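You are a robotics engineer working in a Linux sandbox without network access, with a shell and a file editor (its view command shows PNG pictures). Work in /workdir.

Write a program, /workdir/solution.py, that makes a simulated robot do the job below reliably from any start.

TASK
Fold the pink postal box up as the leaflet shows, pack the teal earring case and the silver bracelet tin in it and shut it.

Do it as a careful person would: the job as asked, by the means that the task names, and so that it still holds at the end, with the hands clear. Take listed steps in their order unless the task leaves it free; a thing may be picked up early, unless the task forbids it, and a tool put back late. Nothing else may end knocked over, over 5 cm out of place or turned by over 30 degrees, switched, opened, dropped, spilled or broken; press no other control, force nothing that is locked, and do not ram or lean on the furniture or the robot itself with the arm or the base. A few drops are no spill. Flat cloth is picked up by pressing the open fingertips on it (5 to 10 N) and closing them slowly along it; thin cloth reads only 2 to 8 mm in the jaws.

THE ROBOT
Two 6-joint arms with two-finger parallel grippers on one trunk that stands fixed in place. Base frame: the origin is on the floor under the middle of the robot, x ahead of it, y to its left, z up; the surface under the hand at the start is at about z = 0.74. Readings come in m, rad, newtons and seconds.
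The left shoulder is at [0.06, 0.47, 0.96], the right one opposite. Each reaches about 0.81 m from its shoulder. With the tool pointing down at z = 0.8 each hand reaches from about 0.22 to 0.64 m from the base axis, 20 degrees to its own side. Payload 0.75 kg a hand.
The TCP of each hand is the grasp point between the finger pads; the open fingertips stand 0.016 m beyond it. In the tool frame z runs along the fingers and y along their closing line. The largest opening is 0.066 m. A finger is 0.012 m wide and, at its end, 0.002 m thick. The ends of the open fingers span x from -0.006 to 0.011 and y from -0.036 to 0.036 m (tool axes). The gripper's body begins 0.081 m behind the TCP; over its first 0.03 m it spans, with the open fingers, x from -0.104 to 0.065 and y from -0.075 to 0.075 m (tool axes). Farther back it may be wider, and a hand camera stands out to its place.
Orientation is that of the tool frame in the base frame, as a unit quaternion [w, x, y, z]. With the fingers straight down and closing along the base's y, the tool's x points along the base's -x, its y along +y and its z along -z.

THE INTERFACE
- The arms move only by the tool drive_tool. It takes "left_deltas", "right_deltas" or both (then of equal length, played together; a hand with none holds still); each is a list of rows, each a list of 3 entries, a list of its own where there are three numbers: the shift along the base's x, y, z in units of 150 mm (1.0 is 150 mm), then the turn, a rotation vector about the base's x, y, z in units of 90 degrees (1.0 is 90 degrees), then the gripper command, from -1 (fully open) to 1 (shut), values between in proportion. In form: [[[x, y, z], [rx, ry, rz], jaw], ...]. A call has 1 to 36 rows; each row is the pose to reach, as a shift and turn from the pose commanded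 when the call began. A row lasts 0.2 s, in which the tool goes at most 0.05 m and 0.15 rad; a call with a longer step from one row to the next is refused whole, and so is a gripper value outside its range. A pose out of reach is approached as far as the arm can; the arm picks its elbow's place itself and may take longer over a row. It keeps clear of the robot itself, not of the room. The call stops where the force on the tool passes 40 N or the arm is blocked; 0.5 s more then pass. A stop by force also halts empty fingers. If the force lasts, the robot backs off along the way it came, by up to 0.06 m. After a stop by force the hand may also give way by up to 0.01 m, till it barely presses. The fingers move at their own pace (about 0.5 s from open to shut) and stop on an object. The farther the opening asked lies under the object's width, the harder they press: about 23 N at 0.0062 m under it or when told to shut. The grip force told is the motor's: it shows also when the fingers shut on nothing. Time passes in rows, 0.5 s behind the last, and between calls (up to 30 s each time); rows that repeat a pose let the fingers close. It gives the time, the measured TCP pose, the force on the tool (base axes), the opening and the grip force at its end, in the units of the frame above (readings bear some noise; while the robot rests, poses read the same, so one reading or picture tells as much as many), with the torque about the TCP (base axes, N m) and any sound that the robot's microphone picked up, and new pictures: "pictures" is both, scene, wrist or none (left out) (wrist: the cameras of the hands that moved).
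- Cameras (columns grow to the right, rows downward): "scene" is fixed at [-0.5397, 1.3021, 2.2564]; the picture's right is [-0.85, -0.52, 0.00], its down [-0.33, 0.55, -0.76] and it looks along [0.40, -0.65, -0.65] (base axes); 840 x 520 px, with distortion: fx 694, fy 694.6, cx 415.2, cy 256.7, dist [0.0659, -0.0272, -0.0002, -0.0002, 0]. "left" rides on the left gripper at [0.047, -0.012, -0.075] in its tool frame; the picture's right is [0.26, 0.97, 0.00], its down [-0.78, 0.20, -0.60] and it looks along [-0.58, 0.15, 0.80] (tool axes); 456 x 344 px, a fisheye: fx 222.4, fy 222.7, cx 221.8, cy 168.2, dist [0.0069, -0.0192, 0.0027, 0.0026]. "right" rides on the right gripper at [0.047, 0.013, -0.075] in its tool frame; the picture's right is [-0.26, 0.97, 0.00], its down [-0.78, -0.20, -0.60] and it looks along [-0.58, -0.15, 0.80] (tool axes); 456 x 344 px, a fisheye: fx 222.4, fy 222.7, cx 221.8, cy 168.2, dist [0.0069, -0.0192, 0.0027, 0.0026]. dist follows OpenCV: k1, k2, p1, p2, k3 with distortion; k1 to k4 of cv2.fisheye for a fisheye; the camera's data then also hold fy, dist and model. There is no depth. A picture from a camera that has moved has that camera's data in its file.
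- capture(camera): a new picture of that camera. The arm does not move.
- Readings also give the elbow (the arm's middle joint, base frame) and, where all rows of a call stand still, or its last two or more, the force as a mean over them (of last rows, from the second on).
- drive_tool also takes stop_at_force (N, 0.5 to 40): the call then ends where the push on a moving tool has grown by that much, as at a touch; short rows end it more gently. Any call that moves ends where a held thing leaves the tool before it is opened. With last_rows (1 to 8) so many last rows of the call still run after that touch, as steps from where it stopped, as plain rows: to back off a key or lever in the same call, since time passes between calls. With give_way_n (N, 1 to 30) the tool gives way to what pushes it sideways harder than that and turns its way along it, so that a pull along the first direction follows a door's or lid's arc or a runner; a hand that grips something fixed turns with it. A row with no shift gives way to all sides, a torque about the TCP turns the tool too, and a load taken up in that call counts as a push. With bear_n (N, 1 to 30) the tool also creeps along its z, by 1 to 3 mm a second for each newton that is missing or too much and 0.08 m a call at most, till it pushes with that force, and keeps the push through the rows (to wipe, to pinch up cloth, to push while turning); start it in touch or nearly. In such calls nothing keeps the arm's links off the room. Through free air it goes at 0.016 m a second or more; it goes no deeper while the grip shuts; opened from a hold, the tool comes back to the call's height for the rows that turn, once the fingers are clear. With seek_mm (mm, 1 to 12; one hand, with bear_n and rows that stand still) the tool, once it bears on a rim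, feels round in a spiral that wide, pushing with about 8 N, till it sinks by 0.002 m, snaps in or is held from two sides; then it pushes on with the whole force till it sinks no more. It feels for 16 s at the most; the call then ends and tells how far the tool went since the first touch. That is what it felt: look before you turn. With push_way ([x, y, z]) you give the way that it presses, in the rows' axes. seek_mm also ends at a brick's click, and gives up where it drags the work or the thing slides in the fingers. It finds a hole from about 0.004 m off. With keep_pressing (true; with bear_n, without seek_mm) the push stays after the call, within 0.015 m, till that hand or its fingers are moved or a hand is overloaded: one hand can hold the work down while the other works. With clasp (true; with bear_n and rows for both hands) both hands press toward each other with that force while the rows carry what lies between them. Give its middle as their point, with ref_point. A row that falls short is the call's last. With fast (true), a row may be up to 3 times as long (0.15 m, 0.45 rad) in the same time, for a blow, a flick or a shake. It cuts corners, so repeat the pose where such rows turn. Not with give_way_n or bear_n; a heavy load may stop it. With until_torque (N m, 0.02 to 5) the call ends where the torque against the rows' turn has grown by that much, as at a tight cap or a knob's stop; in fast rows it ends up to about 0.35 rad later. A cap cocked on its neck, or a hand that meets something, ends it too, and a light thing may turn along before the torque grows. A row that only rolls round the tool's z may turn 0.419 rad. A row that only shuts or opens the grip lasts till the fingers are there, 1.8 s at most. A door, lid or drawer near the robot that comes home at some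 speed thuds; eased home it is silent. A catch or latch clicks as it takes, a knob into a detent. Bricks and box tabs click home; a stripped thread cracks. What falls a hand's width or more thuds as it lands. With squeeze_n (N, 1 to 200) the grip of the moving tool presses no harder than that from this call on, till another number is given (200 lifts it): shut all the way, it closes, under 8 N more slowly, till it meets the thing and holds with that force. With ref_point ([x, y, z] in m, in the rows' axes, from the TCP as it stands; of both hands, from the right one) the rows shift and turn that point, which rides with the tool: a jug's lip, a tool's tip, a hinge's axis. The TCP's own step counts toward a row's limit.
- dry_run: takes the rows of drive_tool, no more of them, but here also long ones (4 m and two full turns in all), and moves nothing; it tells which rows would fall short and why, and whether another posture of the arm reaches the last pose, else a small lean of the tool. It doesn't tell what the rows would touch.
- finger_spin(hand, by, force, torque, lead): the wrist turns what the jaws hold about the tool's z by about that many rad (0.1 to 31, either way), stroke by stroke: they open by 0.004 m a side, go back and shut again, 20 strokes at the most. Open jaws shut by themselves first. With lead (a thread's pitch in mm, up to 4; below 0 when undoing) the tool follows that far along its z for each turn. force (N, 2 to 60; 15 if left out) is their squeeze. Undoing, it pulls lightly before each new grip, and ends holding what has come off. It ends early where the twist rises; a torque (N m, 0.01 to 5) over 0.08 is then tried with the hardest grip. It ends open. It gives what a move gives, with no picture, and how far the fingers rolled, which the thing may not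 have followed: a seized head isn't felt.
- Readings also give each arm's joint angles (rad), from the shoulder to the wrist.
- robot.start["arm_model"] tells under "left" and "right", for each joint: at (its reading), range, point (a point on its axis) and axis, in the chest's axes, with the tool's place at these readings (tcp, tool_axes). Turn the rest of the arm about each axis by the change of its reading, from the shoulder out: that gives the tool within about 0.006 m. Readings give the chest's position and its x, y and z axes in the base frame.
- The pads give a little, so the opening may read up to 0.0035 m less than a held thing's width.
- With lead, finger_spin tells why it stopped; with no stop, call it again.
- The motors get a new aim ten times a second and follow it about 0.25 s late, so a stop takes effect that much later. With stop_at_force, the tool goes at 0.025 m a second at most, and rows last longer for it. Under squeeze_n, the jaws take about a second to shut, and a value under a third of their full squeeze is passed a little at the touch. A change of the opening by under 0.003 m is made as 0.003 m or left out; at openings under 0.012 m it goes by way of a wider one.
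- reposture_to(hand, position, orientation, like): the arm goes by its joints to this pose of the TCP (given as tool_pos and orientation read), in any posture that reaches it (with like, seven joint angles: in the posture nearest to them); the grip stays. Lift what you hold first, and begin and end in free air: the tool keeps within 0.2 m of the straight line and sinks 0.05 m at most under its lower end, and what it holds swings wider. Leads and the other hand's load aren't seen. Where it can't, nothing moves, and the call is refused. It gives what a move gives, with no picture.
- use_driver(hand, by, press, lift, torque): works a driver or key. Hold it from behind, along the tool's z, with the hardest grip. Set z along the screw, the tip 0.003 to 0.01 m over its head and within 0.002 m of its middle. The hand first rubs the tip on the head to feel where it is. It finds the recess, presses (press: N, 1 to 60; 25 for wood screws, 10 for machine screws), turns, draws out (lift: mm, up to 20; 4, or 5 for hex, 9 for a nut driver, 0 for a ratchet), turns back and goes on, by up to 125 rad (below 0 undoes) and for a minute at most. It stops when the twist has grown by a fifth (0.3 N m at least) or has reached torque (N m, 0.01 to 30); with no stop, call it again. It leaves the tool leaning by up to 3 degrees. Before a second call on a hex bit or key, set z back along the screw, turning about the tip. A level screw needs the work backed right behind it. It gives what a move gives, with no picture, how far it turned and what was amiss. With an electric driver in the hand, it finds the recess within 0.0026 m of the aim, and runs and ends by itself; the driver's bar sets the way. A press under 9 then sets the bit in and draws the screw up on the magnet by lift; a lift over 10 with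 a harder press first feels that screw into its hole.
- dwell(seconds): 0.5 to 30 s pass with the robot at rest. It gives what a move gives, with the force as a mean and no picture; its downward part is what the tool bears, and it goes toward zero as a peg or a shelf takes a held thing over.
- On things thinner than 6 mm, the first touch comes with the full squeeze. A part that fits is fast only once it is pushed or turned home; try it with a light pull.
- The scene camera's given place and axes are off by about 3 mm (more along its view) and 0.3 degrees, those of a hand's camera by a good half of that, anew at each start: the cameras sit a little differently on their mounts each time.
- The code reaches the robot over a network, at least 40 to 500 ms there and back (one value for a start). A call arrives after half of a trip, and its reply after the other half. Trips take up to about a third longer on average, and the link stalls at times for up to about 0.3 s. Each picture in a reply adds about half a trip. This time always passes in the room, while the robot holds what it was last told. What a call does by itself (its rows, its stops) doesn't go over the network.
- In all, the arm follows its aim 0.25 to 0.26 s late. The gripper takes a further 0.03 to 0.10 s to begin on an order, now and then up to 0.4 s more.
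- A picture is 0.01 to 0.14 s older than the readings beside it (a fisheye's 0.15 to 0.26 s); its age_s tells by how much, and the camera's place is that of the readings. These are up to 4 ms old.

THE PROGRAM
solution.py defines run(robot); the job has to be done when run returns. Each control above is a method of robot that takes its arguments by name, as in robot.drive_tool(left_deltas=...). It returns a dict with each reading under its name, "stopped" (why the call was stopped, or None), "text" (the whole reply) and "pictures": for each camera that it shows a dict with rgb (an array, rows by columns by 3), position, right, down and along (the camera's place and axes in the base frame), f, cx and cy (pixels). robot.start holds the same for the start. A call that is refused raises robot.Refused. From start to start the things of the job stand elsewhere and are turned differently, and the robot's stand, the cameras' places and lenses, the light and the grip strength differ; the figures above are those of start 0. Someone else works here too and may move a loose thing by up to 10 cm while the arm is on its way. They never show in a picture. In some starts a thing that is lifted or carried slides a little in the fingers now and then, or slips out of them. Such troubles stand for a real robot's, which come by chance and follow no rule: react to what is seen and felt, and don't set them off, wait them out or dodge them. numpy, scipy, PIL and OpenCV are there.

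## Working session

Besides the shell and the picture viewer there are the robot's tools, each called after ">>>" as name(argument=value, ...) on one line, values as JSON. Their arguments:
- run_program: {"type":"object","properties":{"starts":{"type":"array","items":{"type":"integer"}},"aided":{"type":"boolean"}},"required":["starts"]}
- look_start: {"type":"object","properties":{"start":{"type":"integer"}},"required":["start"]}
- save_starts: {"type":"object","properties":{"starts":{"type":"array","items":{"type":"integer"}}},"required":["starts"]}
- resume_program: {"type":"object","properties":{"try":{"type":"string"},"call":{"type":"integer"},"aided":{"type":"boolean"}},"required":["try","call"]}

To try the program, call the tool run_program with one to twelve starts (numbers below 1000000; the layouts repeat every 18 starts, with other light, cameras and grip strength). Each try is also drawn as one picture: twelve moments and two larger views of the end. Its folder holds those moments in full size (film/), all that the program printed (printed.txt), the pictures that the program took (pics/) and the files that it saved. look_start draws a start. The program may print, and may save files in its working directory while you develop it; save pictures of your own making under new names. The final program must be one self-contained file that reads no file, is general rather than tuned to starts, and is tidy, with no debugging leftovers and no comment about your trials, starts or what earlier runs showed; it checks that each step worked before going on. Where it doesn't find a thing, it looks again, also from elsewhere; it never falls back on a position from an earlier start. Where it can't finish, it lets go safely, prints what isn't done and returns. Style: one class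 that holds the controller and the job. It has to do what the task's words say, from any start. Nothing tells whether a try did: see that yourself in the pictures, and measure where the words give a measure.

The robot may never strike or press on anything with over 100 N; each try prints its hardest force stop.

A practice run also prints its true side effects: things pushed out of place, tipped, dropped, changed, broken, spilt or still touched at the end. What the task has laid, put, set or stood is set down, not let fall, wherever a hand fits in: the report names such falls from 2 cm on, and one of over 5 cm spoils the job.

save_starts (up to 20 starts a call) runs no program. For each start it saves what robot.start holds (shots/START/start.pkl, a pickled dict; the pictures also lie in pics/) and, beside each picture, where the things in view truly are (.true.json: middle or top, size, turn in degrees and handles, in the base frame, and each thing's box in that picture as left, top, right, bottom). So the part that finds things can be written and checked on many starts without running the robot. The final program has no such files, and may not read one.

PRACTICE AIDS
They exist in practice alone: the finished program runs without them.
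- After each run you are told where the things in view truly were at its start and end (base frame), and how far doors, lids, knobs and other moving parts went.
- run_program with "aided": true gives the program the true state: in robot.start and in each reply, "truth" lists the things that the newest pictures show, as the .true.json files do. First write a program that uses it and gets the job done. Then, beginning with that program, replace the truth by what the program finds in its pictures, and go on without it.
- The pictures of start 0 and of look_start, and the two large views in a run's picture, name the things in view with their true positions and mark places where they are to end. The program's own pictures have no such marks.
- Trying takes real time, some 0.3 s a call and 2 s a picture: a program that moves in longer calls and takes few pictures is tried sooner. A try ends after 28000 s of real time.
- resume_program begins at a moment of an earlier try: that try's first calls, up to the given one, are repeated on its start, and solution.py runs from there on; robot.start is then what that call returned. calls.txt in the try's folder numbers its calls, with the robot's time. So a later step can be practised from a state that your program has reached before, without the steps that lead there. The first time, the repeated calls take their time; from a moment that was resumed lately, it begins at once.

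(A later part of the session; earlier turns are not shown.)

View /workdir/pics/viz.png

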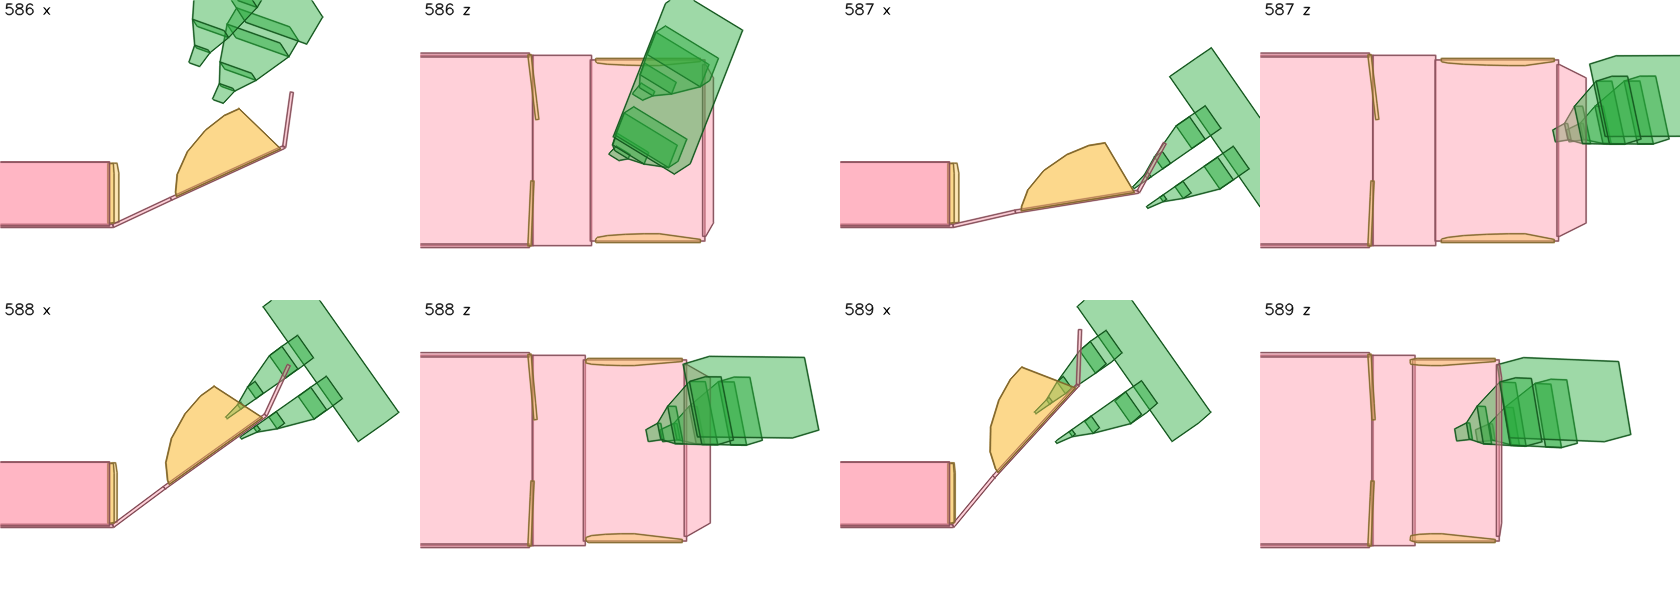

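```bash
cd /workdir; ls; wc -l src/*.py dev/*.py; cat src/a_head.py src/a_view.py
```

```text
bak
d.sh
dev
e.sh
pics
runs
shots
snaps
solution.py
src
start0
   215 src/a_head.py
   185 src/a_view.py
    41 src/a_wmatch.py
   205 src/b_arm.py
   181 src/c_plan.py
   276 src/d_fold.py
   219 src/e_look.py
   124 src/e_pack.py
   108 src/e_shut.py
    85 src/f_job.py
     4 src/z_run.py
  1125 dev/_all.py
    18 dev/a1.py
    34 dev/a2.py
    11 dev/a3.py
    11 dev/a4.py
    17 dev/a5.py
    12 dev/a6.py
    12 dev/a7.py
    14 dev/a8.py
     5 dev/assemble.py
    24 dev/base0.py
   272 dev/core.py
   111 dev/dev2.py
   104 dev/devbase.py
    22 dev/e1.py
    28 dev/e2.py
     3 dev/ed.py
    36 dev/f1.py
    45 dev/f2.py
    15 dev/f3.py
    29 dev/f4.py
    41 dev/fit0.py
    19 dev/fv.py
    20 dev/i1.py
    18 dev/kin.py
    11 dev/lk.py
     4 dev/off.py
    15 dev/ov.py
    10 dev/p1.py
    11 dev/q.py
    18 dev/s1.py
    26 dev/s2.py
    27 dev/s3.py
    18 dev/s4.py
    17 dev/t1.py
     6 dev/t2.py
    14 dev/t3.py
     4 dev/t4.py
    11 dev/tl.py
     9 dev/tq.py
     9 dev/tr.py
    12 dev/trace.py
    44 dev/util.py
    38 dev/viz.py
    17 dev/w1.py
    13 dev/w2.py
    64 dev/xl.py
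  4087 total
"""Fold the pink postal box, pack the earring case and the bracelet tin, and shut it.

Box frame: origin under the middle of the floor, x along the long side, y toward the lid, z up.
"""
import re
from collections import namedtuple
from functools import partial
from itertools import product

import cv2
import numpy as np
from scipy.optimize import least_squares
from scipy.spatial import ConvexHull
from scipy.spatial.transform import Rotation

MM = 1e-3
EX, EY, EZ = np.eye(3)
TABLE = .74
CARD = 2.9 * MM
LEAFLET, LEAFLET_LEAN = (.42, .297), np.radians(27)
PAD = (.1, .18, .008)
ITEM_WIDTH, ITEM_HEIGHT = .056, .018

HANDS = ('left', 'right')
OTHER = {'left': 'right', 'right': 'left'}
SIDE = {'left': -1, 'right': 1}
JOINTS = [0, 1, 3, 4, 5, 6]
UPPER, BEND, FORE, HAND = .3059, .1959, .3001, .1997
TIP, OPEN = .016, .066
STIFF = np.array([100, 265, 227, 35, 45, 20.])       # N m / rad
BAND = np.array([4.5, 13, 9.3, 3, 3, 4.5]) * 1e-3    # rad that friction lets a joint trail
PARK = np.array([.2, -.37, 1.88, 0, 1.63, .2])
CALIB_DOUBT = np.r_[[.02] * 3, [.04] * 3, .02, .02, [.002] * 3, [.005] * 3, [.0012] * 3, [.003] * 3]
DOWN = np.diag([-1., 1, -1])

# The hand as balls: x, y, z, radius (mm, tool frame) and the finger that each rides on.
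BALLS = np.array(
    [(x, s * y, z, r, s) for s in (1, -1) for x, y, z, r in (
        (4.5, 2, 10, 4), (0, 4, -3, 5), (9, 4, -3, 5), (-6, 9, -20, 8), (13, 9, -20, 8),
        (-12, 13, -38, 10), (17, 13, -38, 10), (-16, 15, -57, 12), (19, 15, -57, 12))]
    + [(x, y, -94, 21, 0) for x in (-17, 9) for y in (-56, -28, 0, 28, 56)]
    + [(53, 0, -85, 21, 0), (-85, 0, -120, 33, 0), (-48, 0, -128, 20, 0),
       (-3, 0, -132, 38, 0), (0, 0, -168, 38, 0), (0, 0, -200, 44, 0)], float) * [MM, MM, MM, MM, 1]

# Corners of a finger (tool frame, y from its pad).
FINGER = np.array([(x, y, z) for z, xs, thick in ((16, (-1, 10), 2), (-57, (-22, 24), 25), (-75, (-22, 24), 40))
                   for x in xs for y in (0, thick)]) * MM

# Panels of the blank (mm): parent, a point of the crease, the way out from it, and the outline.
PANELS = {
    'floor': (None, (0, -61.5), (0, 1), [(-86.5, -61.5), (86.5, -61.5), (86.5, 61.5), (-86.5, 61.5)]),
    'front': ('floor', (0, -61.5), (0, -1), [(86.5, -61.5), (-86.5, -61.5), (-86.5, -119.4), (86.5, -119.4)]),
    'top': ('front', (0, -119.4), (0, -1), [(83.5, -119.4), (-83.5, -119.4), (-83.5, -126.3), (83.5, -126.3)]),
    'inner': ('top', (0, -126.3), (0, -1), [(83.5, -126.3), (-83.5, -126.3), (-82, -182.5), (82, -182.5)]),
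    'back': ('floor', (0, 61.5), (0, 1), [(-86.5, 61.5), (86.5, 61.5), (86.5, 119.5), (-86.5, 119.5)]),
    'lid': ('back', (0, 119.5), (0, 1), [(-82.3, 119.5), (82.3, 119.5), (82.3, 232.8), (-82.3, 232.8)]),
    'flap': ('lid', (0, 232.8), (0, 1), [(-78, 232.8), (78, 232.8), (66, 283), (-66, 283)]),
    **{name + mark: (parent + mark * (parent == 'side'), (s * x, y), (s * u, v), [(s * a, b) for a, b in outline][::s])
       for s, mark in ((1, '+'), (-1, '-')) for name, parent, (x, y), (u, v), outline in (
           ('side', 'floor', (86.5, 0), (1, 0), [(86.5, -58.2), (144.5, -58.2), (144.5, 58.2), (86.5, 58.2)]),
           ('front ear', 'side', (116, -58.2), (0, -1), [(143, -58.2), (89, -58.2), (89, -117), (134, -117), (143, -103)]),
           ('back ear', 'side', (116, 58.2), (0, 1), [(89, 58.2), (143, 58.2), (143, 103), (134, 117), (89, 117)]),
           ('wing', 'lid', (82.3, 176.5), (1, 0),
            [(82.3, 125), (86, 126), (100, 134), (115, 151), (126, 174), (131, 195), (131, 210), (82.3, 229)]))}}
FLOOR_BACK = [(x, y, (y - 25) ** 2 / 400) for x in (-20, 0, 20) for y in (15, 25, 35)]
WALL_TOP = [(x, -56.5, 0) for x in (-65, -45, 45, 65)]
ROLLED = dict.fromkeys(('front', 'top', 'inner', 'side+', 'side-', 'front ear+', 'front ear-'), 89.6)


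Fit = namedtuple('Fit', 'box angles cameras score share count info misfits')
Task = namedtuple('Task', 'paths costs widths picks hands coupling', defaults=[HANDS, None])
Load = namedtuple('Load', 'hand name source grip')
Plan = namedtuple('Plan', 'cost hand path others')


class Stuck(Exception):
    """The job cannot go on."""


def unit(v):
    return np.asarray(v, float) / np.linalg.norm(v, axis=-1, keepdims=True)


def rot(v):
    v = np.asarray(v, float)
    return cv2.Rodrigues(v)[0] if v.ndim == 1 else Rotation.from_rotvec(v).as_matrix()


def turn(axis, degrees):
    return rot(np.multiply.outer(np.radians(degrees), axis))


def pose(p=(0, 0, 0), R=np.eye(3)):
    T = np.zeros(np.broadcast_shapes(np.shape(p)[:-1], np.shape(R)[:-2]) + (4, 4))
    T[..., :3, :3], T[..., :3, 3], T[..., 3, 3] = R, p, 1
    return T


def inv(T):
    return pose(-T[:3, :3].T @ T[:3, 3], T[:3, :3].T)


def apply(T, P):
    return np.asarray(P) @ np.swapaxes(T[..., :3, :3], -1, -2) + (T[:3, 3] if T.ndim == 2 else T[..., None, :3, 3])


def nudge(x):
    return pose(x[:3], rot(x[3:]))


def gap(A, B):
    return np.r_[A[:3, 3] - B[:3, 3], Rotation.from_matrix(A[:3, :3] @ B[:3, :3].T).as_rotvec()]


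def shifted(T, d):
    return pose(T[:3, 3] + d[:3], rot(d[3:]) @ T[:3, :3])


def raised(T, height):
    return pose(T[..., :3, 3] + EZ * height, T[..., :3, :3])


def heading(T):
    return np.arctan2(T[1, 0], T[0, 0])


def slid(T, steps=np.zeros(3)):
    """The pose laid flat on the table and moved by steps of x, y and yaw."""
    return pose(steps * [1, 1, 0] + [*T[:2, 3], TABLE], rot((steps[..., 2:] + heading(T)) * EZ))


def by_tip(P, R, y=0.):
    """Tool pose that has the lower corner of the fingertip at tool y on the point P."""
    x = (4.5 - 5.5 * np.tanh(8 * R[..., 2, 0])) * MM
    return pose(P - R[..., 0] * x[..., None] - R[..., 1] * np.asarray(y)[..., None] - R[..., 2] * TIP, R)


def crease(name):
    """Frame of a panel in the flat blank: x out from its crease, y along it."""
    _, point, out, _ = PANELS[name]
    u = np.r_[out, 0.]
    return pose(np.r_[np.array(point) * MM, CARD / 2], np.column_stack([u, np.cross(EZ, u), EZ]))


NAMES = list(PANELS)
CREASES = {name: crease(name) for name in PANELS}
OUTLINES = {name: apply(inv(CREASES[name]), np.c_[np.array(p[3]) * MM, np.zeros(len(p[3]))])[:, :2]
            for name, p in PANELS.items()}
LINKS = {name: inv(CREASES[p[0]]) @ CREASES[name] for name, p in PANELS.items() if p[0]}


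def panel_frames(angles):
    """Frames of all panels in the box frame, for fold angles in degrees."""
    frames = {'floor': CREASES['floor']}
    for name, link in LINKS.items():
        frames[name] = frames[PANELS[name][0]] @ link @ pose(R=rot(-EY * np.radians(angles.get(name, 0))))
    return frames


def box_distance(P, low, high):
    """Signed distance from points to a block that is square to the axes."""
    d = np.maximum(low - P, P - high)
    return np.sqrt((np.maximum(d, 0) ** 2).sum(-1)) + np.minimum(d.max(-1), 0)


def hand_balls(T, width):
    return apply(T, BALLS[:, :3] + np.multiply.outer(np.asarray(width) / 2, BALLS[:, 4:] * EY))


def card_clearance(P, r, angles):
    """Least distance of balls (box frame) from the table and the panels that stand up."""
    d = P[..., 2] - CARD
    for name, frame in panel_frames(angles).items():
        if frame[2, 2] < .999 or frame[2, 3] > CARD:
            low, high = np.r_[OUTLINES[name].min(0), -CARD / 2], np.r_[OUTLINES[name].max(0), CARD / 2]
            d = np.minimum(d, box_distance(apply(inv(frame), P), low, high))
    return (d - r).min(-1)


def apart(A, ra, B, rb):
    """Least distances between each of the sets of balls A and each of B."""
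    flat, ra, out = np.float32(B).reshape(-1, 3), np.float32(ra)[:, None], []
    for a in np.float32(A):
        d2 = (a * a).sum(1)[:, None] + (flat * flat).sum(1) - 2 * a @ flat.T
        out.append(((np.sqrt(np.maximum(d2, 0)) - ra).min(0).reshape(len(B), -1) - rb).min(1))
    return np.array(out)


class Stroke:
    """The family of hand poses that work across one crease; 'pick' narrows it down to one."""

    def __init__(self, frame, stations, ramps, leans=range(-45, 46, 15)):
        self.frame, self.pick, self.offset, self.ramp, self.width = frame, slice(None), np.zeros(2), 0., OPEN / MM
        self.grid = np.array(list(product(stations, ramps, leans, (1, -1))), float)
        station, ramp, lean, _ = self.grid.T
        self.costs = ((ramp - ramps[0]) / 12) ** 2 + (lean / 45) ** 2 + ((station - np.mean(stations)) / 80) ** 2

    @property
    def y(self):
        return self.grid[self.pick, 3] * self.width * MM / 2

    def at(self, out, up, ramp=None, width=None, push=(0, 0), finger=1, station=0., depth=0.):
        """Way with the tip of the outer (1) or inner (-1) finger at a place, in mm from the crease."""
        (place, own, lean, flip), width = self.grid[self.pick].T, self.width if width is None else width
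        R = turn(EY, own + (self.ramp if ramp is None else ramp)) @ turn(EZ, -90 * flip) @ DOWN @ turn(EY, -lean * flip)
        P = np.stack(np.broadcast_arrays(out + self.offset[0], place + station, up + self.offset[1]), -1) + depth * R[..., 2]
        T = self.frame @ by_tip(P * MM, R, finger * flip * width * MM / 2)
        return T, width * MM, self.frame[:3, :3] @ (push[0], 0, push[1])

    def arc(self, angle, radius, inward=0., along=0., lower=0.):
        """Way on a circle round the crease, with a push toward the crease and along the circle."""
        c, s = np.cos(np.radians(angle)), np.sin(np.radians(angle))
        return self.at(radius * c, radius * s - lower, push=(-inward * c - along * s, -inward * s + along * c))


def camera_pose(pic):
    u, _, v = np.linalg.svd(np.column_stack([pic['right'], pic['down'], pic['along']]))
    return pose(pic['position'], u @ v)


def rims(step=.006):
    """Points along the panels' rims: panel's number, place, outward direction, and the crease's number (0: cut)."""
    rows = []
    for k, name in enumerate(NAMES):
        joined = [k] + [j for j, child in enumerate(NAMES) if PANELS[child][0] == name]
        for a, b in zip(OUTLINES[name], np.roll(OUTLINES[name], -1, 0)):
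            middle = apply(CREASES[name], np.r_[(a + b) / 2, 0])
            on = [j for j in joined if j and abs(apply(inv(CREASES[NAMES[j]]), middle)[0]) < 1e-4]
            n, out = int(np.linalg.norm(b - a) / step), unit(b - a)[::-1] * [1, -1]
            rows += [(k, *(a + (b - a) * (i + .5) / n), 0, *out, 0, max(on, default=0)) for i in range(n)]
    rows = np.array(rows)
    return rows[:, 0].astype(int), rows[:, 1:4], rows[:, 4:7], rows[:, 7].astype(int)


def fences(outline):
    """The half planes of a convex outline, padded to eight."""
    out = unit(np.roll(outline, -1, 0) - outline)[:, ::-1] * [1, -1]
    return np.resize(np.c_[out, -(out * outline).sum(1)], (8, 3))


def lineage(name):
    return {name} | lineage(PANELS[name][0]) if name else set()


RIM_PANEL, RIM_POINT, RIM_OUT, RIM_CREASE = rims()
FENCES = np.array([fences(OUTLINES[name]) for name in NAMES])
MOVED_BY = np.array([[crease in lineage(name) for crease in NAMES[1:]] for name in NAMES])
FINE_OUTLINES = [np.c_[np.linspace(o, np.roll(o, -1, 0), 4, False, axis=1).reshape(-1, 2), np.zeros(4 * len(o))]
                 for o in OUTLINES.values()]


def box_frames(box, angles):
    return box @ np.array(list(panel_frames(angles).values()))


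def first_hit(frames, eye, P, margin=0.):
    """For rays from the eye through points: the first panel met (-1: none), and how far beyond the point."""
    R, origin = frames[:, :3, :3], frames[:, :3, 3]
    e, d = np.einsum('kij,ki->kj', R, eye - origin), unit(P - eye) @ R
    t = (np.sign(e[:, 2:]) * CARD / 2 - e[:, 2:]) / (d[..., 2] + 1e-12)
    at = e[:, None, :2] + t[..., None] * d[..., :2]
    inside = (at @ np.swapaxes(FENCES[..., :2], 1, 2) + FENCES[:, None, :, 2]).max(-1) < margin
    t = np.where(inside & (t > 0), t, np.inf)
    return np.where(np.isfinite(t.min(0)), t.argmin(0), -1), t.min(0) - np.linalg.norm(P - eye, axis=1)


class View:
    """A wrist picture, the pose of its camera, the arm's posture, and what the colours tell."""

    def __init__(self, pic, T, hand, q):
        self.pic, self.T, self.hand, self.q = pic, T, hand, q
        rgb = cv2.GaussianBlur(pic['rgb'].astype(np.float32), (0, 0), .7)
        level = rgb.mean(-1)
        self.red, self.blue = ((rgb[..., k] - rgb[..., 1]) / (level + 20) for k in (0, 2))
        self.pink, self.light = self.blue + .6 * self.red, np.log(level + 10)
        self.wood = np.clip((-.12 - self.blue + .15 * self.red) / .06, 0, 1)
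        self.card = np.clip((self.pink - .025) / .05, -1, 1) * (rgb.min(-1) < 235)
        self.teal = np.clip(-self.red / .15 - 1, 0, 1)
        self.pale = np.log((rgb.min(-1) + 10) / (np.percentile(rgb.min(-1), 65) + 10))
        self.dark = (level < .4 * np.percentile(level, 80)) & (self.red < .25)
        self.hidden = np.zeros(level.shape, np.uint8)
        self.cover = cv2.dilate(cv2.morphologyEx(np.uint8(self.dark), cv2.MORPH_OPEN, np.ones((5, 5))), np.ones((5, 5)))

    def project(self, P, T=None):
        T = self.T if T is None else T
        Q, k = (np.asarray(P) - T[:3, 3]) @ T[:3, :3], self.pic['dist']
        r = np.hypot(Q[..., 0], Q[..., 1]) + 1e-12
        a = np.arctan2(r, Q[..., 2])
        b = np.minimum(a * a, 2)
        s = a * (1 + b * (k[0] + b * (k[1] + b * (k[2] + b * k[3])))) / r
        return Q[..., :2] * s[..., None] * (self.pic['f'], self.pic['fy']) + (self.pic['cx'], self.pic['cy'])

    @staticmethod
    def read(image, uv, outside=0.):
        flat = np.float32(uv).reshape(-1, 2)
        grid = np.resize(flat, (len(flat) // 4096 + 1, min(len(flat), 4096), 2))
        out = cv2.remap(np.float32(image), grid, None, cv2.INTER_LINEAR, borderValue=[outside] * 4)
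        return out.reshape((-1,) + image.shape[2:])[:len(flat)].reshape(uv.shape[:-1] + image.shape[2:])

    def fill(self, image, P, T=None, value=1):
        cv2.fillPoly(image, [np.int32(self.project(P, T) * 8)], value, shift=3)

    def hide_robot(self, fingers, P, r):
        """Leave out the own fingers, the other arm's balls and the black corners."""
        for finger in fingers:
            cv2.fillConvexPoly(self.hidden, cv2.convexHull(np.int32(self.project(finger))), 1)
        for uv, size in zip(self.project(P), self.pic['f'] * (r + .004) / np.linalg.norm(P - self.T[:3, 3], axis=1)):
            cv2.circle(self.hidden, (int(uv[0]), int(uv[1])), int(1.1 * size), 1, -1)
        v, u = np.indices(self.hidden.shape)
        self.hidden = cv2.dilate(self.hidden | (np.hypot(u - self.pic['cx'], v - self.pic['cy']) > 222), np.ones((7, 7)))
        self.cover |= self.hidden

    def overlap(self, frames, T):
        """Pink minus other pixels within the box's outline."""
        mask = np.zeros_like(self.hidden)
        for frame, outline in zip(frames, FINE_OUTLINES):
            self.fill(mask, apply(frame, outline), T)
        return self.card[mask > self.cover].sum()

    def edges(self, frames, T):
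        """The box's edges that show from T: rim numbers, points, pixels, normals in the picture, and which end the pink."""
        eye, R = T[:3, 3], frames[RIM_PANEL, :3, :3]
        P = (R @ RIM_POINT[..., None])[..., 0] + frames[RIM_PANEL, :3, 3]
        out, ray = (R @ RIM_OUT[..., None])[..., 0], unit(P - eye)
        face = -np.sign((ray * R[..., 2]).sum(1))[:, None] * R[..., 2]
        P = P + face * CARD / 2
        across = unit(np.cross(np.cross(out, face), ray))
        across *= np.sign((across * out).sum(1))[:, None]
        pixel = np.linalg.norm(P - eye, axis=1) / self.pic['f']
        own, _ = first_hit(frames, eye, P - out * .002)
        beyond, depth = first_hit(frames, eye, P + across * (2 * pixel + CARD)[:, None], .001)
        parallel = np.abs((frames[beyond, :3, 2] * face).sum(1)) > .9
        level = parallel & (np.abs(((P - frames[beyond, :3, 3]) * face).sum(1)) < .004) & (beyond >= 0)
        band = (RIM_CREASE == 0) & (-(ray * out).sum(1) * CARD > 1.5 * pixel)
        uv = self.project(P, T)
        i = np.flatnonzero((own == RIM_PANEL) & (-(ray * face).sum(1) > .1) & ~level & ((beyond < 0) | band | ~parallel)
                           & ((depth > -.01) | (RIM_CREASE > 0)) & (self.read(self.cover, uv, 1) == 0))
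        along = unit(self.project(P[i] + np.cross(out[i], face[i]) * 1e-4, T) - uv[i])[:, ::-1] * [1, -1]
        normal = along * np.sign(((self.project(P[i] + across[i] * 1e-4, T) - uv[i]) * along).sum(1))[:, None]
        return i, P[i], uv[i], normal, ((beyond < 0) | band)[i]

    def slopes(self, frames, T):
        """The edges that show and their panels, and how far they shift with the box's x, y, yaw, its angles and the camera's pose."""
        i, P, uv, normal, ends = self.edges(frames, T)
        g = np.stack([((self.project(P + 1e-5 * e, T) - uv) * normal).sum(1) for e in np.eye(3)], 1) / 1e-5
        middle = apply(frames[0], inv(CREASES['floor'])[:3, 3])
        bends = -(np.cross(P[:, None] - frames[1:, :3, 3], g[:, None]) * frames[1:, :3, 1]).sum(2) * MOVED_BY[RIM_PANEL[i]]
        return RIM_PANEL[i], uv, normal, ends, np.c_[g[:, :2], np.cross(P - middle, g)[:, 2], bends], -np.c_[g, np.cross(P - T[:3, 3], g)]

    def steps(self, uv, normal, ends, reach):
        """How well the picture shows each edge at offsets along its normal."""
        offsets = np.arange(-reach - 1.5, reach + 1.6, .5)
        at = uv[:, None, None] + normal[:, None, None] * offsets[:, None, None] \
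            + (normal[:, ::-1] * [1, -1])[:, None, None] * np.arange(-3, 4, 1.5)[:, None]
        seen = self.read(np.dstack([self.pink, self.light, 1. - self.cover]), at).mean(2)
        inner, outer = (seen[:, :-6] + seen[:, 1:-5]) / 2, (seen[:, 6:] + seen[:, 5:-1]) / 2
        drop = (inner[..., 0] - outer[..., 0]) / .12 * np.clip((inner[..., 0] + .02) / .05, 0, 1)
        shade = np.abs(inner[..., 1] - outer[..., 1]) / .25 * (np.minimum(inner[..., 0], outer[..., 0]) > .02)
        return offsets[3:-3], np.where(ends[:, None], drop, shade) * (np.minimum(inner[..., 2], outer[..., 2]) > .99)


def fit_box(views, box, angles, doubt, rounds=7):
    """Fit the box's edges to views. 'doubt' holds how far x, y, yaw, each angle and each camera may be off (m, rad)."""
    n, start = len(NAMES) + 2, np.radians([angles[name] for name in NAMES[1:]])
    x = np.zeros(len(doubt))
    for k in range(rounds + 1):
        B = slid(box, x[:3])
        bent = dict(zip(NAMES[1:], np.degrees(start + x[3:n])))
        frames, cameras = box_frames(B, bent), [shifted(v.T, d) for v, d in zip(views, x[n:].reshape(-1, 6))]
        rows = []
        for j, (view, T) in enumerate(zip(views, cameras)):
            panel, uv, normal, ends, by_box, by_camera = view.slopes(frames, T)
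            if not len(uv):
                continue
            J = np.zeros((len(uv), len(x)))
            J[:, :n], J[:, n + 6 * j:n + 6 * j + 6] = by_box, by_camera
            width = np.clip(np.linalg.norm(J * doubt, axis=1), 2, 16) * .6 ** k + 1
            offsets, strength = view.steps(uv, normal, ends, np.ceil(2.2 * width.max()))
            peak = (strength[:, 1:-1] >= strength[:, :-2]) & (strength[:, 1:-1] > strength[:, 2:])
            merit = peak * np.tanh(strength[:, 1:-1]) * np.exp(-.5 * (offsets[1:-1] / width[:, None] / 1.3) ** 2)
            best = merit.argmax(1) + 1
            a, b, c = (strength[np.arange(len(uv)), best + d] for d in (-1, 0, 1))
            found = (merit.max(1) > .05) & (b > .35)
            rows.append((J, offsets[best] + np.clip((a - c) / (a - 2 * b + c - 1e-9), -1, 1) / 4,
                         found * np.minimum(b, 1) * np.where(ends, 1, .4), width, ends, panel))
        if not rows:
            return Fit(box, angles, cameras, -np.inf, 0., 0, np.diag(doubt ** -2.), [])
        J, error, weight, width, ends, panel = map(np.concatenate, zip(*rows))
        step = np.zeros(len(x))
        for scale in (1.5, .7, .5, .5):
            w = weight / (1 + ((error - J @ step) / (scale * width)) ** 2) / (1.5 * width) ** 2
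            info = (J.T * w) @ J + np.diag(doubt ** -2.)
            step = np.linalg.solve(info, (J.T * w) @ error - x / doubt ** 2)
        x += step
    hit = (weight > 0) & (np.abs(error) < 1.5)
    score = sum(v.overlap(frames, T) for v, T in zip(views, cameras)) / 30 + (hit - np.where(ends, .6, .4)).sum()
    misfits = [name for k, name in enumerate(NAMES) if (.55 - hit[ends & (panel == k)]).sum() > 3]
    return Fit(B, bent, cameras, score, hit[ends].sum() / max(ends.sum(), 1), hit.sum(), info, misfits)
```

```bash
cd /workdir; cat src/a_wmatch.py src/b_arm.py
```

```text
def oblong(x, y, a, b, z=0.):
    return np.array([(x + u * a / 2, y + v * b / 2, z) for u, v in ((-1, -1), (1, -1), (1, 1), (-1, 1))])


# The things to be packed, from above: the yaws to try, and qualities of the pixels with the pieces that have them.
CIRCLE = turn(EZ, np.arange(0, 360, 15))[..., 0]
ITEMS = {
    'earring case': (np.arange(0, 90, 2), [
        (lambda view: view.teal, [oblong(x, y, .023, .023) for x, y in product((-.0155, .0155), repeat=2)])]),
    'bracelet tin': ([0], [
        (lambda view: 1.5 * view.pale, [CIRCLE * ITEM_WIDTH / 2]),
        (lambda view: 4 * view.red, [oblong(x, y, .004, .004) for x, y, _ in CIRCLE * .019])])}


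def match(views, layers, middle, span, yaws, cell, rim, eye=100 * EZ):
    """Find a shape from above. A layer is a quality of the pixels, a height, and the convex pieces that have that
    quality; they are seen from 'eye', which is given from the shape. Returns the pose and the contrast to the rim."""
    size = int((max(np.hypot(*piece[:, :2].T).max() + piece[:, 2].max() for *_, pieces in layers for piece in pieces) + rim) / cell) + 1
    axes = [m + np.arange(-(s // cell) - size, s // cell + size + 1) * cell for m, s in zip(middle, np.resize(span, 2))]
    grid, maps = np.stack(np.meshgrid(*axes, [0.], indexing='ij'), -1)[:, :, 0], []
    for quality, height, _ in layers:
        seen = sum(view.read(np.dstack([quality(view), np.ones_like(view.red)]) * (1 - view.hidden[..., None]),
                             view.project(grid + EZ * height)) for view in views)
        maps.append(seen[..., 0] / (seen[..., 1] + .2))
    disc, best = cv2.getStructuringElement(cv2.MORPH_ELLIPSE, (2 * int(rim / cell) + 1,) * 2), (-np.inf,)
    for yaw in yaws:
        score = 0
        for image, (*_, pieces) in zip(maps, layers):
            inside = np.zeros((2 * size + 1,) * 2, np.uint8)
            for piece in pieces:
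                P = piece @ rot(EZ * yaw).T
                P = eye[:2] + (P[:, :2] - eye[:2]) * eye[2] / (eye[2] - P[:, 2:])
                cv2.fillConvexPoly(inside, cv2.convexHull(np.int32((P[:, ::-1] / cell + size) * 16)), 1, shift=4)
            ring = cv2.dilate(inside, disc) - inside
            score = score + cv2.matchTemplate(image, np.float32(inside / inside.sum() - ring / ring.sum()), cv2.TM_CCORR)
        i, j = np.unravel_index(score.argmax(), score.shape)
        if score[i, j] > best[0]:
            best = score[i, j], pose(grid[i + size, j + size] + EZ * TABLE, rot(EZ * yaw))
    return best[1], best[0] / len(layers)


class BoxPacker:
    def __init__(self, robot):
        self.robot, self.now = robot, robot.start
        chest, model = np.array(self.now['chest position']), robot.start['arm_model']
        self.shoulder = {h: chest + model[h]['point'][1] for h in HANDS}
        self.limits = np.array(model['right']['range'])[JOINTS]
        self.mount = {h: inv(self.reading(h)) @ camera_pose(self.now['pictures'][h]) for h in HANDS}
        self.cmd = {h: self.reading(h) for h in HANDS}       # pose last sent to the robot
        self.aim = {h: self.joints(h) for h in HANDS}        # joint angles that it was meant to give
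        self.width = {h: OPEN for h in HANDS}
        self.push = {h: np.zeros(3) for h in HANDS}
        self.bias = {h: np.zeros(6) for h in HANDS}
        self.lag = {h: np.zeros(6) for h in HANDS}
        self.calib = {h: np.zeros(20) for h in HANDS}        # joint offsets, sag, arm's foot, camera's seat
        self.held = {h: False for h in HANDS}                # whether a hand holds the box down
        self.load, self.clicks = None, 0
        self.sightings, self.lens, self.blocks, self.desk, self.pad = [], {}, {}, None, None
        self.items, self.packed = {}, {}                     # poses in the base frame; in the box frame once packed
        self.box, self.angles = None, {name: 0. for name in LINKS}
        self.loose = {}                                      # creases worked since they were seen: least and most angle
        self.former = dict(self.angles)                      # the angles before the step in hand
        self.locked = {}                                     # creases that the tabs hold, and their angles
        self.peaks = {}                                      # how far creases were bent over

    # ---------------------------------------------------------------- kinematics

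    def call(self, name, **args):
        try:
            reply = getattr(self.robot, name)(**args)
        except self.robot.Refused as refusal:
            raise Stuck(f'refused: {refusal}') from None
        if 'left_tool_pos' in reply:
            self.now = reply
        self.clicks += sum(line.count('click') for line in reply['text'].splitlines() if 'heard' in line)
        return reply

    def reading(self, h):
        q = self.now[h + '_orientation']
        return pose(self.now[h + '_tool_pos'], Rotation.from_quat([*q[1:], q[0]]).as_matrix())

    def joints(self, h):
        return np.array(self.now[h + '_joint angles'])[JOINTS]

    def fk(self, h, q):
        s = SIDE[h]
        Rz = rot(EZ * s * q[0])
        a, b = q[1] + BEND, q[1] + q[2]
        wrist = Rz @ [UPPER * np.sin(a) + FORE * np.sin(b), 0, UPPER * np.cos(a) + FORE * np.cos(b)]
        R = Rz @ rot(EY * b) @ rot(EZ * s * q[3]) @ rot(EY * q[4]) @ rot(EZ * s * q[5])
        return pose(self.shoulder[h] + wrist + HAND * R[:, 2], R)

    def ik(self, h, T):
        """Joint angles for an array of poses; the elbow stops at straight where they are too far."""
        w = T[..., :3, 3] - HAND * T[..., :3, 2] - self.shoulder[h]
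        c = np.clip(((w * w).sum(-1) - UPPER ** 2 - FORE ** 2) / (2 * UPPER * FORE), -1, 1)
        elbow = np.arccos(c)
        a = np.arctan2(np.hypot(w[..., 0], w[..., 1]), w[..., 2]) - np.arctan2(FORE * np.sin(elbow), UPPER + FORE * c)
        yaw = np.arctan2(w[..., 1], w[..., 0])
        cy, sy, cb, sb = np.cos(yaw), np.sin(yaw), np.cos(a + elbow), np.sin(a + elbow)
        forearm = np.stack([cy * cb, sy * cb, -sb, -sy, cy, 0 * cy, cy * sb, sy * sb, cb], -1)
        W = forearm.reshape(yaw.shape + (3, 3)) @ T[..., :3, :3]
        s = SIDE[h]
        return np.stack([s * yaw, a - BEND, elbow + BEND, s * np.arctan2(W[..., 1, 2], W[..., 0, 2]),
                         np.arccos(np.clip(W[..., 2, 2], -1, 1)), s * np.arctan2(W[..., 2, 1], -W[..., 2, 0])], -1)

    def jacobian(self, h, q):
        """Motion of the fingertips per joint, a row each."""
        tip = apply(self.fk(h, q), EZ * TIP)
        return np.array([apply(self.fk(h, q + 1e-4 * e), EZ * TIP) - tip for e in np.eye(6)]) / 1e-4

    def true_pose(self, h, q, c=None):
        c = self.calib[h] if c is None else c
        reach = UPPER * np.sin(q[1] + BEND) + FORE * np.sin(q[1] + q[2])
        sag = np.array([0, c[6] * (reach - .5), c[7] * (np.sin(q[1] + q[2]) - .8), 0, 0, 0])
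        S = pose(self.shoulder[h])
        return S @ nudge(c[8:14]) @ inv(S) @ self.fk(h, q + c[:6] + sag)

    def tool(self, h):
        """Where the tool truly is now."""
        q = self.joints(h)
        return shifted(self.true_pose(h, q), gap(self.reading(h), self.fk(h, q)))

    def solve(self, h, T):
        """Joint readings at which the tool truly is at T."""
        q = self.ik(h, T)
        for _ in range(2):
            q = self.ik(h, shifted(T, gap(self.fk(h, q), self.true_pose(h, q))))
        return q

    @staticmethod
    def sag(q):
        """The command beyond q that bears the arm's weight."""
        b = q[1] + q[2]
        hand = np.sin(b) * np.cos(q[4]) + np.cos(b) * np.sin(q[4]) * np.cos(q[3])
        shoulder = .042 * UPPER * np.sin(q[1] + BEND) + .0135 * np.sin(b) + .004 * hand
        return -np.array([0, shoulder, .0095 * np.sin(b) + .002 * hand, 0, .004 * hand, 0])

    # ---------------------------------------------------------------- motion

    def rows_for(self, h, steps):
        """Commands that lead through steps of (joints, opening, push) in spite of sag and friction."""
        rows, last = [], self.cmd[h]
        for i, (q, width, push) in enumerate(steps):
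            step = q - self.aim[h]
            share = np.clip(np.abs(step) / .002, 0, 1)
            self.lag[h] = self.lag[h] * (1 - share) + share * np.sign(step) * BAND
            resting = i == len(steps) - 1 and i > 1 and steps[i - 2][0] is q
            load = self.jacobian(h, q) @ push / STIFF if push.any() else 0
            T = self.fk(h, q + self.lag[h] * (not resting) + self.sag(q) + self.bias[h] + load)
            d = gap(T, last)
            n = int(max(np.linalg.norm(d[:3]) / .049, np.linalg.norm(d[3:]) / .147)) + 1
            rows += [(shifted(last, d * j / n), width) for j in range(1, n + 1)]
            last, self.aim[h], self.push[h] = T, q, push
        return rows

    def send(self, tracks, **options):
        """One call that plays rows of (commanded pose, opening)."""
        for h, rows in tracks.items():
            deltas = [(gap(T, self.cmd[h]), width) for T, width in rows]
            options[h + '_deltas'] = [[(d[:3] / .15).tolist(), (d[3:] / (np.pi / 2)).tolist(),
                                       float(np.clip(1 - 2 * width / OPEN, -1, 1))] for d, width in deltas]
            self.cmd[h], self.width[h] = rows[-1]
        reply = self.call('drive_tool', **options)
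        if reply['stopped']:
            self.cmd = {h: self.reading(h) for h in HANDS}
        return reply

    def play(self, tracks, **options):
        """Drive one or both arms through their steps."""
        tracks = {h: self.rows_for(h, steps) for h, steps in tracks.items()}
        while True:
            n = min(36, max(map(len, tracks.values())))
            before, last = dict(self.cmd), all(len(rows) <= n for rows in tracks.values())
            reply = self.send({h: (rows + rows[-1:] * n)[:n] for h, rows in tracks.items()}, **(options if last else {}))
            stopped = reply['stopped'] or ''
            if 'left the tool' in stopped and not self.load:
                row = int(re.search(r'row (\d+)', stopped)[1])
                self.command({**before, **{h: rows[min(row, len(rows)) - 1][0] for h, rows in tracks.items()}})
                tracks = {h: rows[row:] or rows[-1:] for h, rows in tracks.items()}
            elif stopped or 'short' in reply['text']:
                raise Stuck(stopped or 'the arm fell short')
            elif last:
                return reply
            else:
                tracks = {h: rows[n:] or rows[-1:] for h, rows in tracks.items()}

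    def line(self, h, ways, speed):
        """Steps along straight lines through ways of (true pose, opening, push)."""
        steps, last = [], (self.true_pose(h, self.aim[h]), self.width[h], self.push[h])
        for T, width, push in ways:
            d = gap(T, last[0])
            n = int(max(np.linalg.norm(d[:3]) / (speed * .2), np.linalg.norm(d[3:]) / min(.12, speed * 2),
                        abs(width - last[1]) / (speed * .4))) + 1
            for t in np.arange(1, n + 1) / n:
                steps.append((self.solve(h, shifted(last[0], d * t)), last[1] + t * (width - last[1]),
                              last[2] + t * (push - last[2])))
            last = T, width, push
        return steps

    def follow(self, h, ways, speed=.08, rest=2, **options):
        steps = self.line(h, ways, speed)
        return self.play({h: steps + steps[-1:] * rest}, **options)

    def move(self, h, T, speed=.08, width=None, push=(0, 0, 0), **options):
        return self.follow(h, [(T, self.width[h] if width is None else width, np.array(push, float))], speed, **options)

    def swing(self, h, postures, width=None):
        """Steps through postures by the joints."""
        qs = [self.aim[h]]
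        for q in postures:
            q0 = qs[-1]
            n = int((np.abs(q - q0) / [.12, .12, .12, .14, .14, .2]).max()) + 2
            qs += [q0 + (q - q0) * (1 - np.cos(np.pi * i / n)) / 2 for i in range(1, n + 1)]
        steps = [(q, self.width[h] if width is None else width, np.zeros(3)) for q in qs[1:]]
        return steps + steps[-1:] * 2

    def command(self, poses):
        """Go to commanded poses by the robot's own means, which makes those commands known; a stop voids both hands'."""
        self.cmd.update(poses)
        for _ in range(4):
            replies = [self.call('reposture_to', hand=h, position=T[:3, 3].tolist(), like=np.insert(self.ik(h, T), 2, 0).tolist(),
                                 orientation=np.roll(Rotation.from_matrix(T[:3, :3]).as_quat(), 1).tolist()) for h, T in poses.items()]
            if not any(reply['stopped'] for reply in replies):
                return
            poses = self.cmd
        raise Stuck('the arms keep stopping')

    def sync(self, postures):
        for h, q in postures.items():
            self.aim[h], self.lag[h], self.bias[h], self.push[h] = q, np.zeros(6), np.zeros(6), np.zeros(3)
        self.command({h: self.fk(h, q + self.sag(q)) for h, q in postures.items()})

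    def settle(self, h, tol=1 * MM, tries=2):
        """In free air: correct what the arm is still off its aim."""
        q = self.aim[h]
        for _ in range(tries):
            if np.linalg.norm(gap(self.fk(h, q), self.reading(h))[:3]) < tol:
                break
            at = self.ik(h, self.reading(h))
            self.bias[h] = np.clip(self.bias[h] + (q - at) * np.abs(self.lag[h] / BAND), -.02, .02)
            self.aim[h] = at
            self.play({h: [(q, self.width[h], np.zeros(3))] * 3})
        if np.linalg.norm(gap(self.fk(h, q), self.reading(h))[:3]) > 8 * MM:
            raise Stuck('the hand does not get to its place')
```

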